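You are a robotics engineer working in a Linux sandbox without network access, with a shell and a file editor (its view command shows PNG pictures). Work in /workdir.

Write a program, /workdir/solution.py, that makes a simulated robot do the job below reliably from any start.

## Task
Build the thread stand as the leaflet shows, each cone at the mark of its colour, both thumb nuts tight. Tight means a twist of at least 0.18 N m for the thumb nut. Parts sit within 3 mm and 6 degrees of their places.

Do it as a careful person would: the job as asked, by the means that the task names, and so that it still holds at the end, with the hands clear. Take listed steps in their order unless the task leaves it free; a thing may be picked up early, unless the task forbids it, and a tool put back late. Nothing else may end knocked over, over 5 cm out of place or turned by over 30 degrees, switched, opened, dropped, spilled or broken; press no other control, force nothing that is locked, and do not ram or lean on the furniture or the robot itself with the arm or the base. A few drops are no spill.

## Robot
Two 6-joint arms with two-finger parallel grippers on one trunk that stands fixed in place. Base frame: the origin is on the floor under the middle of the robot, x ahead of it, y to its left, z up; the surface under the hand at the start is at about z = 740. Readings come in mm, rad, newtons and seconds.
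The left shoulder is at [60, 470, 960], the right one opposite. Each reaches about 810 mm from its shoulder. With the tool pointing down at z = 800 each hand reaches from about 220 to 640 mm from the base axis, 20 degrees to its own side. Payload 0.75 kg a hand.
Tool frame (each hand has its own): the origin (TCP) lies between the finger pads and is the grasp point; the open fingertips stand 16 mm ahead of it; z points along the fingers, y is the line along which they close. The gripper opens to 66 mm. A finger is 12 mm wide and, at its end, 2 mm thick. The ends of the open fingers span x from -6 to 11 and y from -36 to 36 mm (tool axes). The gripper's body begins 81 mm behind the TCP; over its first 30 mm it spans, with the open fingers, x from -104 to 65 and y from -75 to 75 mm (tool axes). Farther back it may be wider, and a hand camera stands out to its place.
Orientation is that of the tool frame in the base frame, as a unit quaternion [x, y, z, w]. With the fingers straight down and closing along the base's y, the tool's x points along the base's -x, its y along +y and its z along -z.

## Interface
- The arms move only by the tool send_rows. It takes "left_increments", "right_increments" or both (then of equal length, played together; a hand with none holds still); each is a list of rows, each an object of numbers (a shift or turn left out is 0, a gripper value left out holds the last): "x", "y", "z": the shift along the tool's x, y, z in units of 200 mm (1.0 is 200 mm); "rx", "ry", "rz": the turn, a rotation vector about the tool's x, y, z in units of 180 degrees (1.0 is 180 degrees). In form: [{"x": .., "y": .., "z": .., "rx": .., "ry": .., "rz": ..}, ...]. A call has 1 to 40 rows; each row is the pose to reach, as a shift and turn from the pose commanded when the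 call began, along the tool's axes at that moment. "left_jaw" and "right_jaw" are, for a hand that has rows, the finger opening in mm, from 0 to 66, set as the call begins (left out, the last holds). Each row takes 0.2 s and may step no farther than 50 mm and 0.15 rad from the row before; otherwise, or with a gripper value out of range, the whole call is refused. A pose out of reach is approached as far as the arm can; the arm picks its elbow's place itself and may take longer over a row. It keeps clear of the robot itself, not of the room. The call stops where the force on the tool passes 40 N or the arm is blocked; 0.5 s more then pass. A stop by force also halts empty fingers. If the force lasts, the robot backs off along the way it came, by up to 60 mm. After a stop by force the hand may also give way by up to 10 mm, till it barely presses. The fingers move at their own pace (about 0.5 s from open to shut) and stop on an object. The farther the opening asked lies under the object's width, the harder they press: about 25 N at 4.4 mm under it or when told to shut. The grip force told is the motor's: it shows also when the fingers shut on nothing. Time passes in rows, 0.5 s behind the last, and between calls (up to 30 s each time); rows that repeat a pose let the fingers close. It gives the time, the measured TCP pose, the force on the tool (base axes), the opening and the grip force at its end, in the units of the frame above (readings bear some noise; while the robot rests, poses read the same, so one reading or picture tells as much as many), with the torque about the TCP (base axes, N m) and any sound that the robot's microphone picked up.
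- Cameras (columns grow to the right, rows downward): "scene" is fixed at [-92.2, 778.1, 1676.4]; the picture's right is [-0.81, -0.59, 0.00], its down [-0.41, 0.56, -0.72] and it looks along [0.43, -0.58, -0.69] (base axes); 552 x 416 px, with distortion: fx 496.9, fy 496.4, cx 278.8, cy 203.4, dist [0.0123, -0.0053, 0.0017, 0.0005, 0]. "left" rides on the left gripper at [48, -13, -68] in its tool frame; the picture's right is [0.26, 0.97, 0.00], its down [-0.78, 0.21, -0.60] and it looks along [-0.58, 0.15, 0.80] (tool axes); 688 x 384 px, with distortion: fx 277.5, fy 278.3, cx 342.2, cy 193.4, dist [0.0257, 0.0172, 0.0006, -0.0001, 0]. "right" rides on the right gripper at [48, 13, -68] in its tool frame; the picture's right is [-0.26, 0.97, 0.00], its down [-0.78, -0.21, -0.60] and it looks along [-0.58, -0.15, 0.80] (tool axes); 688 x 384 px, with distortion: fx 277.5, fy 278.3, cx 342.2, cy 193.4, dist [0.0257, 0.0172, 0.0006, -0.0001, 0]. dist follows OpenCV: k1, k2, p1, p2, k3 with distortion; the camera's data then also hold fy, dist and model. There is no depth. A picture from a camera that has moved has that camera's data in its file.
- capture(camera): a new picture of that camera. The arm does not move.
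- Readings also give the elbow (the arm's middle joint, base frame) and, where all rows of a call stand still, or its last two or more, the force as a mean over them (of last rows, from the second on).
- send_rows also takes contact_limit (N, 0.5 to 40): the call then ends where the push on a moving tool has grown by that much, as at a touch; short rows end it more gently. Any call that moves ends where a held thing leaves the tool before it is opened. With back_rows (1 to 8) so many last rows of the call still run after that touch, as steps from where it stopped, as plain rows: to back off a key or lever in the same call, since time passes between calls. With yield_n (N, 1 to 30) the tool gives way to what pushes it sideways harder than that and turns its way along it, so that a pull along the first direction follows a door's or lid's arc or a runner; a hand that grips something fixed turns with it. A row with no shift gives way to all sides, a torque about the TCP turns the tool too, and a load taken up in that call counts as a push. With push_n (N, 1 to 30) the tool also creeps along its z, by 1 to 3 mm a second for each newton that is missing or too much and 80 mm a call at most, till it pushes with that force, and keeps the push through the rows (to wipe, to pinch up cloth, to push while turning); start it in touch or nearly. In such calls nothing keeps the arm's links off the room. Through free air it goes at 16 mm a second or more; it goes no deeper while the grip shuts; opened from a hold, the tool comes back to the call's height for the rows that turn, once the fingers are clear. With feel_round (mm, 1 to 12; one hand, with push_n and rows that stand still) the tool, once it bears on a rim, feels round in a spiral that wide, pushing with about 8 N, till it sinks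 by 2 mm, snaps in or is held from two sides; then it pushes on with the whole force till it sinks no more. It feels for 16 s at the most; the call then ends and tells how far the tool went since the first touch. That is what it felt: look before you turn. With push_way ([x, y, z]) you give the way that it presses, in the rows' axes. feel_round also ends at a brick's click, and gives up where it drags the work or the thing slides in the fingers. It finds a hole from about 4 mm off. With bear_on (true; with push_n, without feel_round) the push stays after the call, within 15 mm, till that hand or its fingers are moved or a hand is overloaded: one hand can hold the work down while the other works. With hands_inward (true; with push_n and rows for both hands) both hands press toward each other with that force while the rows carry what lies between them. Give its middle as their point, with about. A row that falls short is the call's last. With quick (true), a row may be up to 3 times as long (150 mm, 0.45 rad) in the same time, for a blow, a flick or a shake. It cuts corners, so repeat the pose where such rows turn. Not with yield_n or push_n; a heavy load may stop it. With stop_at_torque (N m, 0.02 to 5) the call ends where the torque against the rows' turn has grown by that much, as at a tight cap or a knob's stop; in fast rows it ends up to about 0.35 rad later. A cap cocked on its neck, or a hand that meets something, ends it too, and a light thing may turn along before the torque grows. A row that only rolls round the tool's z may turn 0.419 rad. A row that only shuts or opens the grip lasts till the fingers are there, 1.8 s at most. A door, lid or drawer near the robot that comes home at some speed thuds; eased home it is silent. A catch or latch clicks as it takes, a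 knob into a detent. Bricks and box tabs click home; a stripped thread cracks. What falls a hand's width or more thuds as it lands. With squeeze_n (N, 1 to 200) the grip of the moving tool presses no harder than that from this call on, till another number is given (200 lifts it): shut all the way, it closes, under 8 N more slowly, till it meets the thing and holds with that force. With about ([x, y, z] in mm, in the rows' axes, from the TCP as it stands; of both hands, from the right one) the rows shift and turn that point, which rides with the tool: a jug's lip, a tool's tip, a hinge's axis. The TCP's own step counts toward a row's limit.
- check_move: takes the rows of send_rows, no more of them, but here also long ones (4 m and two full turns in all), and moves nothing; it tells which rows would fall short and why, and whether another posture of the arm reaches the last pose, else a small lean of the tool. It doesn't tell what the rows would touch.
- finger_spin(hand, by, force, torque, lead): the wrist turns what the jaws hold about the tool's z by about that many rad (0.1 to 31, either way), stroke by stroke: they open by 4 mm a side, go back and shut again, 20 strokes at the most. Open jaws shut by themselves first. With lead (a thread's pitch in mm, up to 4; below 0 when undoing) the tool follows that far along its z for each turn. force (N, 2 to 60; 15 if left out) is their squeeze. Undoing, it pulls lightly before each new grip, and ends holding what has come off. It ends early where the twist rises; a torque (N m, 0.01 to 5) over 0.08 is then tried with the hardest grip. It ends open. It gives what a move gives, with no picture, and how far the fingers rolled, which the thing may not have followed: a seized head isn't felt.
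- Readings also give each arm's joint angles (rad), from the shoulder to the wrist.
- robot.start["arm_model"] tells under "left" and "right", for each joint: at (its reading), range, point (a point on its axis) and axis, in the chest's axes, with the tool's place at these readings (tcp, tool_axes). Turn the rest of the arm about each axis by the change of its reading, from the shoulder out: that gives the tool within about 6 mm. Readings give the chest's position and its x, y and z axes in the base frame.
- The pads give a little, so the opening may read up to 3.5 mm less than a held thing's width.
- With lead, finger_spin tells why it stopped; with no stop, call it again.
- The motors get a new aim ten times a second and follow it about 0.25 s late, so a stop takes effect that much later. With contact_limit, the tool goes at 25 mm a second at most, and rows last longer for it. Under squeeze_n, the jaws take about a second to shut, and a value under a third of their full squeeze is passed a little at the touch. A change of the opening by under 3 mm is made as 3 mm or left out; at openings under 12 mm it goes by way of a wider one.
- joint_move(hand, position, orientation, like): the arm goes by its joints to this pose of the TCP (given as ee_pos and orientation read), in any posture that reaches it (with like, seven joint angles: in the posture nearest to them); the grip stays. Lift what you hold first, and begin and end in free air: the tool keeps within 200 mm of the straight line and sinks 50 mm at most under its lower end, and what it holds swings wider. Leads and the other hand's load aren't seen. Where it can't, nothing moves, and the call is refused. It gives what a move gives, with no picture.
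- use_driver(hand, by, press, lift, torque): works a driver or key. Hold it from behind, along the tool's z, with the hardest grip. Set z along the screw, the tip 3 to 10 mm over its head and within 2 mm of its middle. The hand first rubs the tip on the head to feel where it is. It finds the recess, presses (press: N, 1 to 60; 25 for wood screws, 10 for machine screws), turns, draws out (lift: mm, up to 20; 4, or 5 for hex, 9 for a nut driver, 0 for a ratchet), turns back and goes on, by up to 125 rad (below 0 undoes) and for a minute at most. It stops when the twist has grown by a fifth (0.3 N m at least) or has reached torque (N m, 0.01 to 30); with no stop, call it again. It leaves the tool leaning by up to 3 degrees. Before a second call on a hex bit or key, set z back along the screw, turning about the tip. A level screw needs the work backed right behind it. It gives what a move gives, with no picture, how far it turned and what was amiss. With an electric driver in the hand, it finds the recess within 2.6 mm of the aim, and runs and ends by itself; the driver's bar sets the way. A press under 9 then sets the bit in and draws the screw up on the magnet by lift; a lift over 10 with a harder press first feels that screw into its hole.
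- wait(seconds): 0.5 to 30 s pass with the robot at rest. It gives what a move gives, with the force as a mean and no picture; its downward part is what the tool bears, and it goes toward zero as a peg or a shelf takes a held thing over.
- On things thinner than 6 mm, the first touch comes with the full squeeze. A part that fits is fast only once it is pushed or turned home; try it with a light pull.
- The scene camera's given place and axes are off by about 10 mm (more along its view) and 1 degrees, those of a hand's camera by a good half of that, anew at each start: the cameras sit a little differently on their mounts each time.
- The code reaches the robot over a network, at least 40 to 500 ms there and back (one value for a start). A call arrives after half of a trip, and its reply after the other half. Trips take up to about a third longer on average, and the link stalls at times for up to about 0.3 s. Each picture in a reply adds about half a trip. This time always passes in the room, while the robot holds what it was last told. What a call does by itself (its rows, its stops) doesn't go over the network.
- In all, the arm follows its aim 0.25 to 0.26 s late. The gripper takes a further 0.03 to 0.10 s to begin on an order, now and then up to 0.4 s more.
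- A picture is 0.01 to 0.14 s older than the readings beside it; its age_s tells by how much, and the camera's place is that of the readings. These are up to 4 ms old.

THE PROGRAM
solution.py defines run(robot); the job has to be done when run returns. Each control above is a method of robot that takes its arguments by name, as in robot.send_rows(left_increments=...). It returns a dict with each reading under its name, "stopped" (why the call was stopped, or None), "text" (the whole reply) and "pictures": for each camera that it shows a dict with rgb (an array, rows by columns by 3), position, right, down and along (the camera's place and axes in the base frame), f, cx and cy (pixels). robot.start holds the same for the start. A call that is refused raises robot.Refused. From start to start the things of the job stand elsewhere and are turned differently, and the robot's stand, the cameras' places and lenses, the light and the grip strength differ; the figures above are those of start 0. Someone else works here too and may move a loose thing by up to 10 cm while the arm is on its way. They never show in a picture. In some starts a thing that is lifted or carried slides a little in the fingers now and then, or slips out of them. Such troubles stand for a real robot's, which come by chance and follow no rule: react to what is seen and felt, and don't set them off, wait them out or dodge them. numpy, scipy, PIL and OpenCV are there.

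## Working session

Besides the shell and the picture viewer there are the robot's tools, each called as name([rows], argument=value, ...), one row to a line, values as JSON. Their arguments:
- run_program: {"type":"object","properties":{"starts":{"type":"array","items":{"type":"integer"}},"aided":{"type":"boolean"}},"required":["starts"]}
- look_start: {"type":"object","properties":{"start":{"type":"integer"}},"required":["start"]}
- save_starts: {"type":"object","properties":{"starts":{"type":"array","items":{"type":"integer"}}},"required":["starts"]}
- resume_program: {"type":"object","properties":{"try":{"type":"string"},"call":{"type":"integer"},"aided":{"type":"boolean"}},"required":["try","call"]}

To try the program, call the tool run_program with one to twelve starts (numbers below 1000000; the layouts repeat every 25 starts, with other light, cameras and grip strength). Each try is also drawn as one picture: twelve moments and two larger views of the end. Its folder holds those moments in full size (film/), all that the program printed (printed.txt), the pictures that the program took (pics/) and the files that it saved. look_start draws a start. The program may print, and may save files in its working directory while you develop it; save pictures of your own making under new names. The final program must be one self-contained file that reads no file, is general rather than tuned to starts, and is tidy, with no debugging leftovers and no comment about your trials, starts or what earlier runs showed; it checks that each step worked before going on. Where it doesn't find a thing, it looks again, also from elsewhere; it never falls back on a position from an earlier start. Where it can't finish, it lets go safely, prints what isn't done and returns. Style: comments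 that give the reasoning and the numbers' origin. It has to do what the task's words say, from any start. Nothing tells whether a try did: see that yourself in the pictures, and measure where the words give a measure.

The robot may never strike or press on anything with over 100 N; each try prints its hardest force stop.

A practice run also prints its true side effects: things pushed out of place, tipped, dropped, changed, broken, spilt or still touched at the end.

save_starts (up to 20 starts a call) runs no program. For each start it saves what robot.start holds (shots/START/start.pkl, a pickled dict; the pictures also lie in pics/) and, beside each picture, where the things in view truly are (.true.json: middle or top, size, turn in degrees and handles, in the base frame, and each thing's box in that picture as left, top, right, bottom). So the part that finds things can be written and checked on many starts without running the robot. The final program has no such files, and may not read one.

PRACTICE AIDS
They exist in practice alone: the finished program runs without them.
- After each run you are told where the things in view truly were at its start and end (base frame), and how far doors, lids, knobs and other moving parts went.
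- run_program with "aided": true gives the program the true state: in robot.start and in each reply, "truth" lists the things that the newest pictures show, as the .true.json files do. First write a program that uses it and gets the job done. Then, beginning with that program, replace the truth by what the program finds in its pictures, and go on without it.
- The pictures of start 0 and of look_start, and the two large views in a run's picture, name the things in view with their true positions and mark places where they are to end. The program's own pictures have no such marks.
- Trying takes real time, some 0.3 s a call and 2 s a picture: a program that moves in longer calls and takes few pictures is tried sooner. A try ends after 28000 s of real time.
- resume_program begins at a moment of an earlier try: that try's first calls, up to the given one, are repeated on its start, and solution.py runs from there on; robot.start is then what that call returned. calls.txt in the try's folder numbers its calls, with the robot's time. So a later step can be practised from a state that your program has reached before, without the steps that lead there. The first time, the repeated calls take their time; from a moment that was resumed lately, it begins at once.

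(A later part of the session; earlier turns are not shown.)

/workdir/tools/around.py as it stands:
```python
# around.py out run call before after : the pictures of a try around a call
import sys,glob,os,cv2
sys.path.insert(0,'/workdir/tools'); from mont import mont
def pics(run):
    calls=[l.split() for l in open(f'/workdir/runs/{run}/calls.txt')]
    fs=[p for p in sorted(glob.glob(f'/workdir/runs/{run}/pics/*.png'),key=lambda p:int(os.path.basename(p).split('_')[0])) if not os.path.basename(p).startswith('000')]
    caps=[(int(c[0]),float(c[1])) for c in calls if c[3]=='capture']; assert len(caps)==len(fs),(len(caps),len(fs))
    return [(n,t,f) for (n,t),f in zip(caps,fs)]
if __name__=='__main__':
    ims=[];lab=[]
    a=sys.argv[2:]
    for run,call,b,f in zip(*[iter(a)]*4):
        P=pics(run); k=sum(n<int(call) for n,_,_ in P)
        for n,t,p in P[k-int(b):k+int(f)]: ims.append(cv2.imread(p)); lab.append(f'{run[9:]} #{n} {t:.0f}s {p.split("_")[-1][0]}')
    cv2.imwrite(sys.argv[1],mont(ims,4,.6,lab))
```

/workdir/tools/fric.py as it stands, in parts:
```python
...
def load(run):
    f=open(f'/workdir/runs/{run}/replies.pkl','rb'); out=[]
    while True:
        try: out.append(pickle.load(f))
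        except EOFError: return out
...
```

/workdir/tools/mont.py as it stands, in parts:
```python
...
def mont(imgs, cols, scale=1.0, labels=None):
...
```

View /tmp/m1.png

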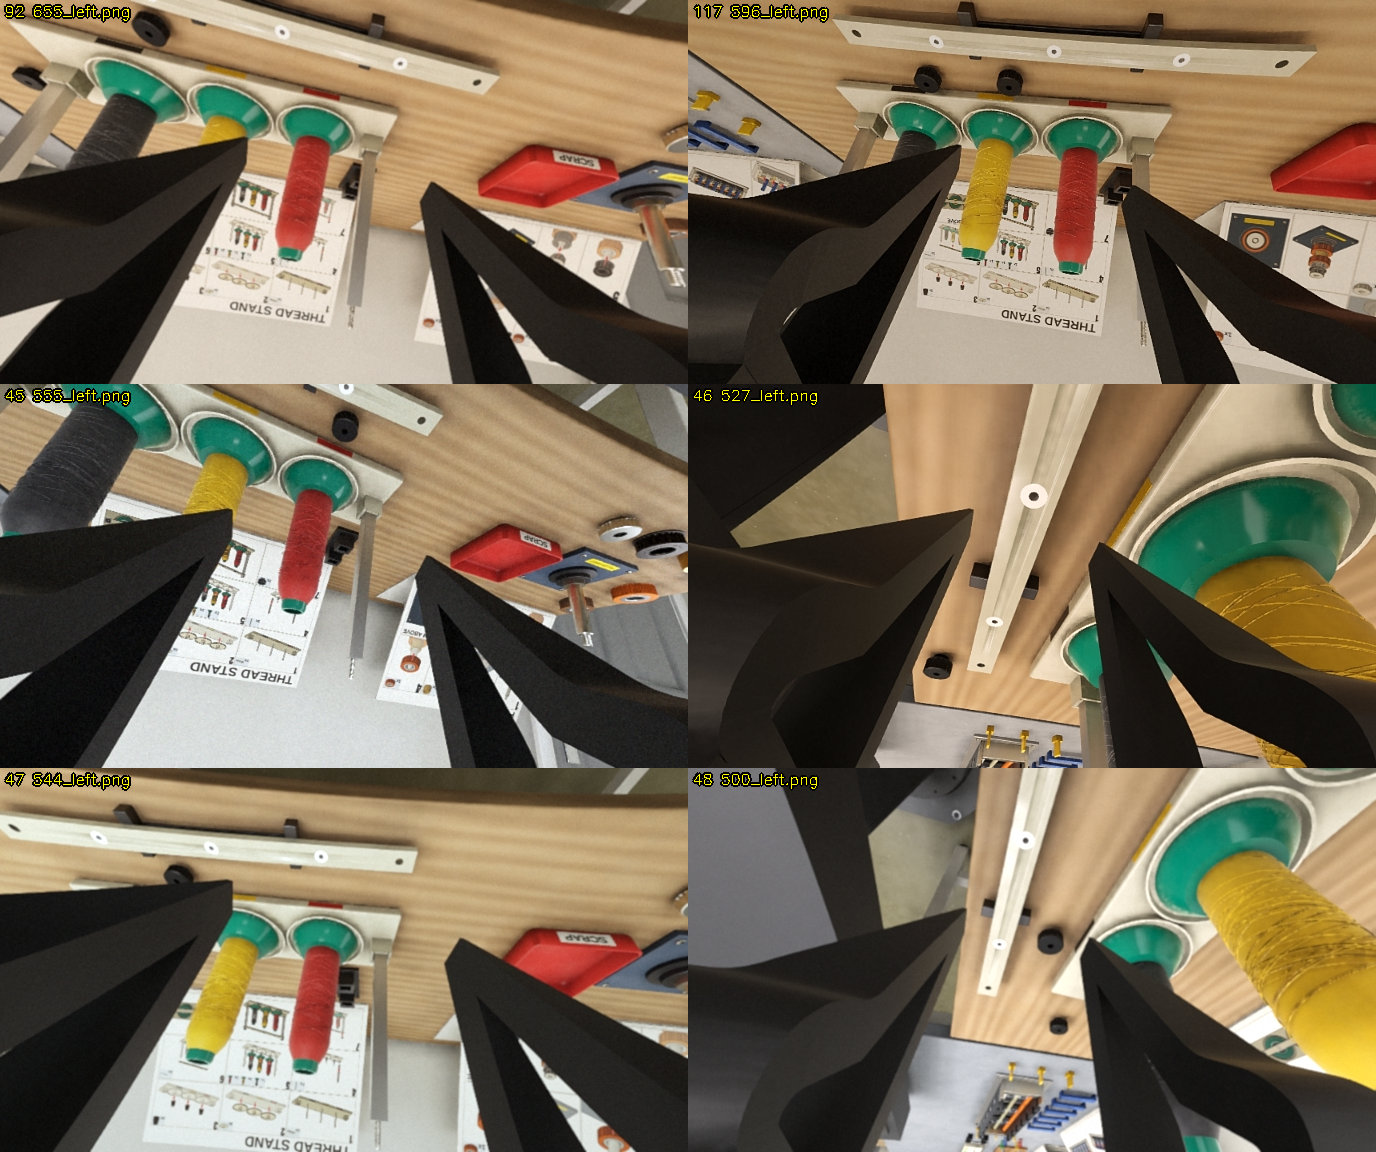

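View /tmp/m2.png

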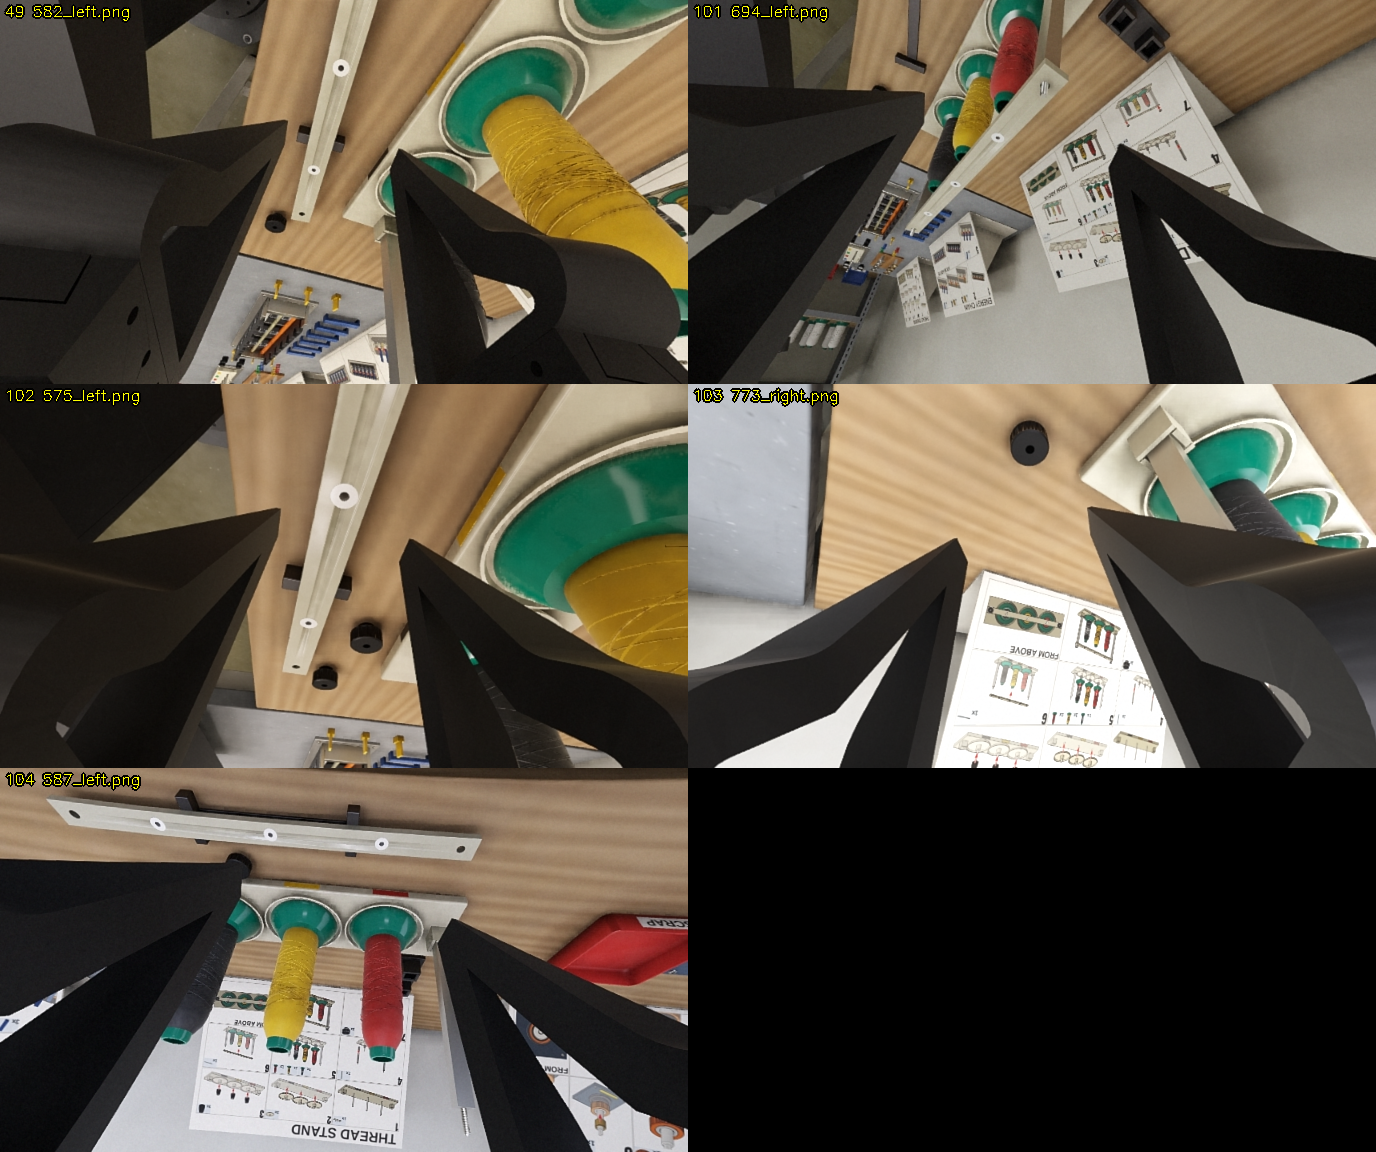

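```bash
cd /workdir && OMP_NUM_THREADS=1 python3 tools/around.py /tmp/a.png 037_start49 494 3 5 && python3 - <<'E'
import cv2,sys,glob
sys.path.insert(0,'tools'); from mont import mont
ims=[];lab=[]
for s in (92,117,45,46,47,48,49,101,102,103,104):
    im=cv2.imread(sorted(glob.glob(f'runs/037_start{s}/film/*'))[-1]); h,w=im.shape[:2]
    ims.append(im[int(.1*h):int(.75*h),int(.25*w):int(.75*w)]); lab.append(s)
cv2.imwrite('/tmp/e.png',mont(ims,4,1.4*276/ims[0].shape[1],lab))
from around import pics
P=[p for p in pics('037_start92') if p[2].endswith('left.png')]
import json,numpy as np
M=np.array([[0.26,0.97,0],[-0.78,0.21,-0.6],[-0.58,0.15,0.8]]).T
o=''
for n,t,p in P:
    c=json.load(open(p[:-3]+'json')); R=np.array([c['right'],c['down'],c['along']]).T@M.T
    x=np.array(c['position'])-R@np.array([48,-13,-68])
    if x[1]>270 and x[2]<1020: o+=f'{n}:{t:.0f}s{tuple(int(v) for v in x)} '
print(o)
E
```

```text
291:499s(510, 383, 999) 293:502s(553, 370, 920) 295:504s(571, 364, 889) 301:511s(579, 364, 896) 303:515s(557, 361, 892) 306:518s(560, 360, 872) 309:524s(535, 375, 919) 313:533s(659, 343, 980) 316:539s(516, 469, 971) 318:545s(435, 311, 984) 320:555s(628, 533, 967) 322:577s(552, 364, 1000) 324:579s(594, 357, 922) 326:581s(613, 353, 890) 331:588s(621, 353, 896) 333:593s(568, 392, 894) 336:597s(569, 391, 874) 339:601s(543, 400, 923) 342:610s(682, 345, 816) 344:612s(695, 348, 779) 349:618s(702, 351, 784) 412:752s(555, 363, 1008) 414:755s(550, 293, 948) 515:923s(397, 407, 999) 517:926s(427, 375, 919) 519:928s(441, 363, 888) 524:935s(447, 355, 897) 551:989s(277, 418, 926) 553:991s(286, 414, 890) 558:998s(292, 412, 896) 577:1037s(496, 396, 1000) 579:1039s(541, 392, 923) 581:1041s(558, 391, 891) 586:1048s(568, 388, 896) 
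```

View /tmp/a.png

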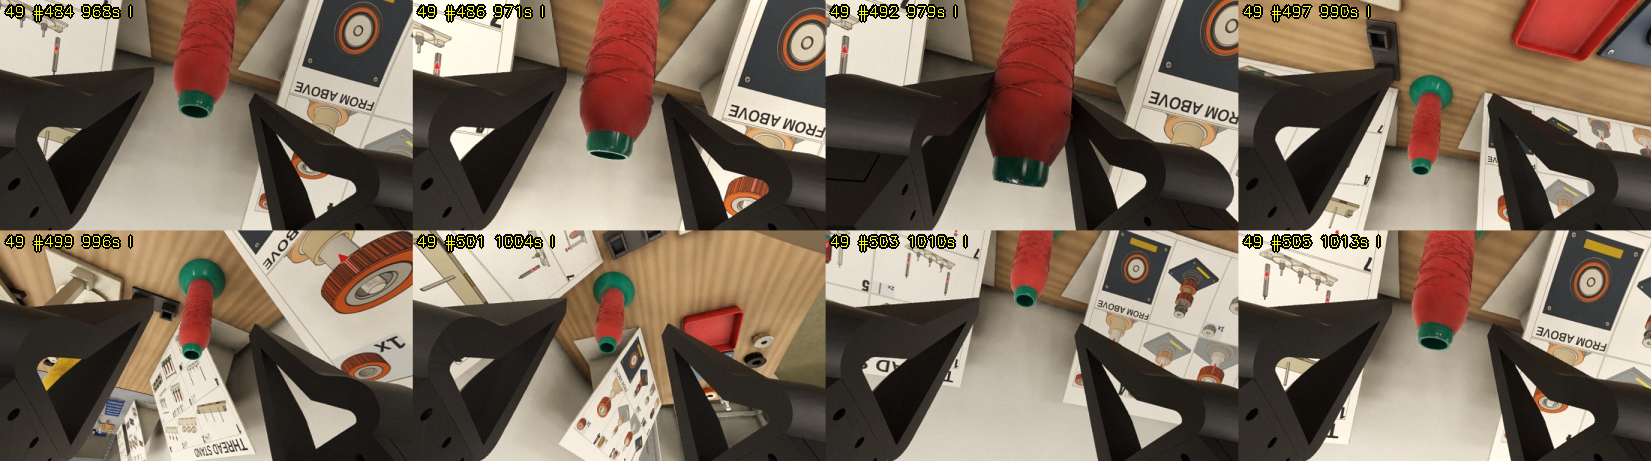

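View /tmp/e.png

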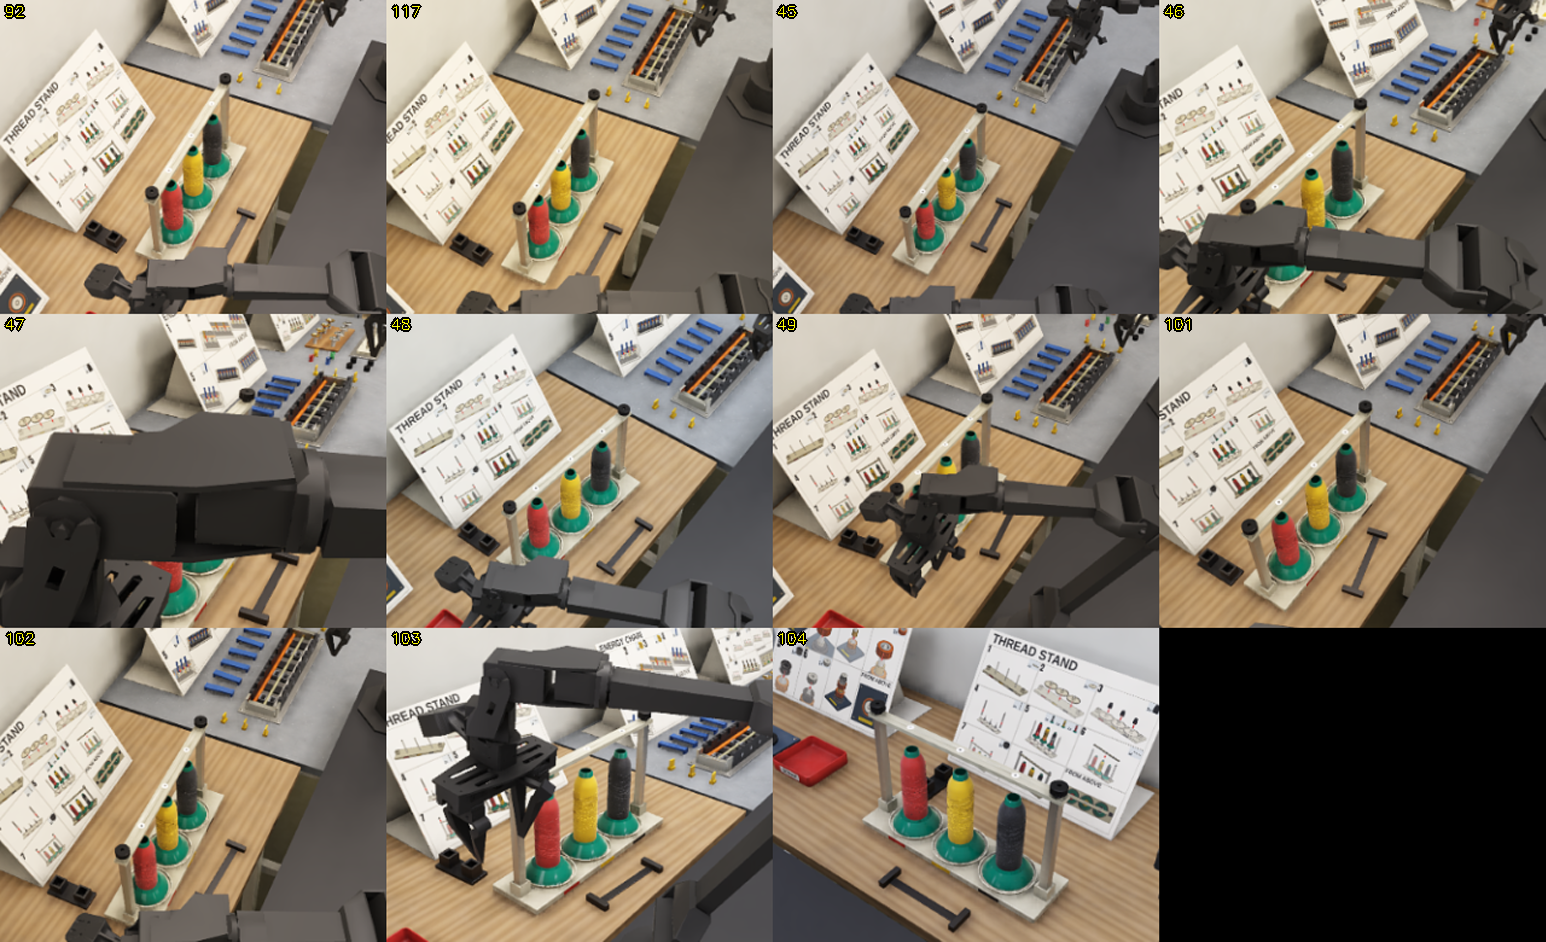

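```bash
cd /workdir && OMP_NUM_THREADS=1 python3 - <<'E'
import cv2,sys,json,numpy as np
sys.path.insert(0,'tools'); from mont import mont; from around import pics
P=[p for p in pics('037_start92') if 303<=p[0]<=322]
a=mont([cv2.imread(p[2]) for p in P],4,.58,[f'92 #{p[0]}' for p in P])
ims=[];lab=[]
Q=pics('037_start117')
for name,pt in (('right',(430,-129,984)),('left',(432,243,984))):
    best=[]
    for n,t,p in Q[-14:] if name=='right' else Q[-60:]:
        c=json.load(open(p[:-3]+'json')); q=(np.array(pt)-c['position'])@np.array([c['right'],c['down'],c['along']]).T
        uv=q[:2]/q[2]*c['f']+(c['cx'],c['cy']); ray=(np.array(pt)-c['position']); ray/=np.linalg.norm(ray)
        if q[2]>30 and 50<uv[0]<638 and 50<uv[1]<334 and q[2]<300: best.append((ray[2]+n*1e-4,n,p,uv))
    for _,n,p,uv in sorted(best,key=lambda b:-b[0])[:2]:
        u,v=uv.astype(int); ims.append(cv2.resize(cv2.imread(p)[v-50:v+50,u-50:u+50],(399,399),interpolation=cv2.INTER_CUBIC)); lab.append(f'117 {name} #{n}')
b=mont(ims,4,1,lab); W=min(a.shape[1],b.shape[1])
cv2.imwrite('/tmp/a.png',np.vstack([a[:,:W],b[:,:W]]))
E
awk '$1>=306 && $1<=316' runs/037_start92/calls.txt | tr '\n' ';'; tail -1 runs/037_start117/calls.txt; grep -n -i "open(\|pickle\|truth\|imwrite\|start [0-9]" solution.py | head
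```

```text
306 518.4 s capture;307 521.1 s send_rows;308 523.4 s send_rows;309 523.5 s capture;310 525.1 s send_rows;311 530.1 s send_rows;312 532.9 s send_rows;313 533.1 s capture;314 538.0 s send_rows;315 539.3 s send_rows;316 539.4 s capture;979 1627.5 s send_rows
```

View /tmp/a.png

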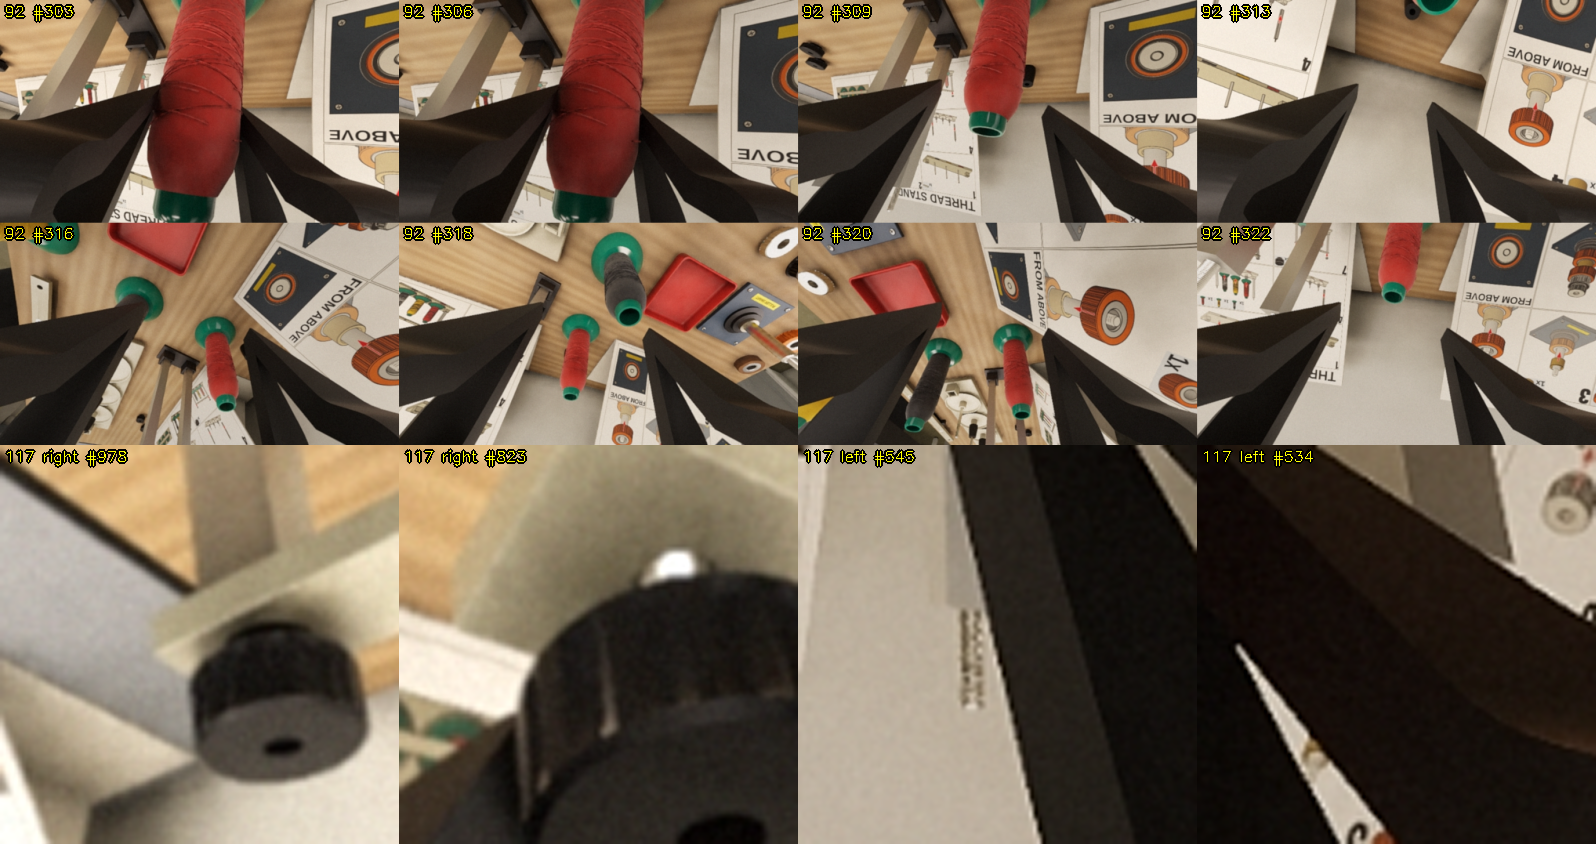

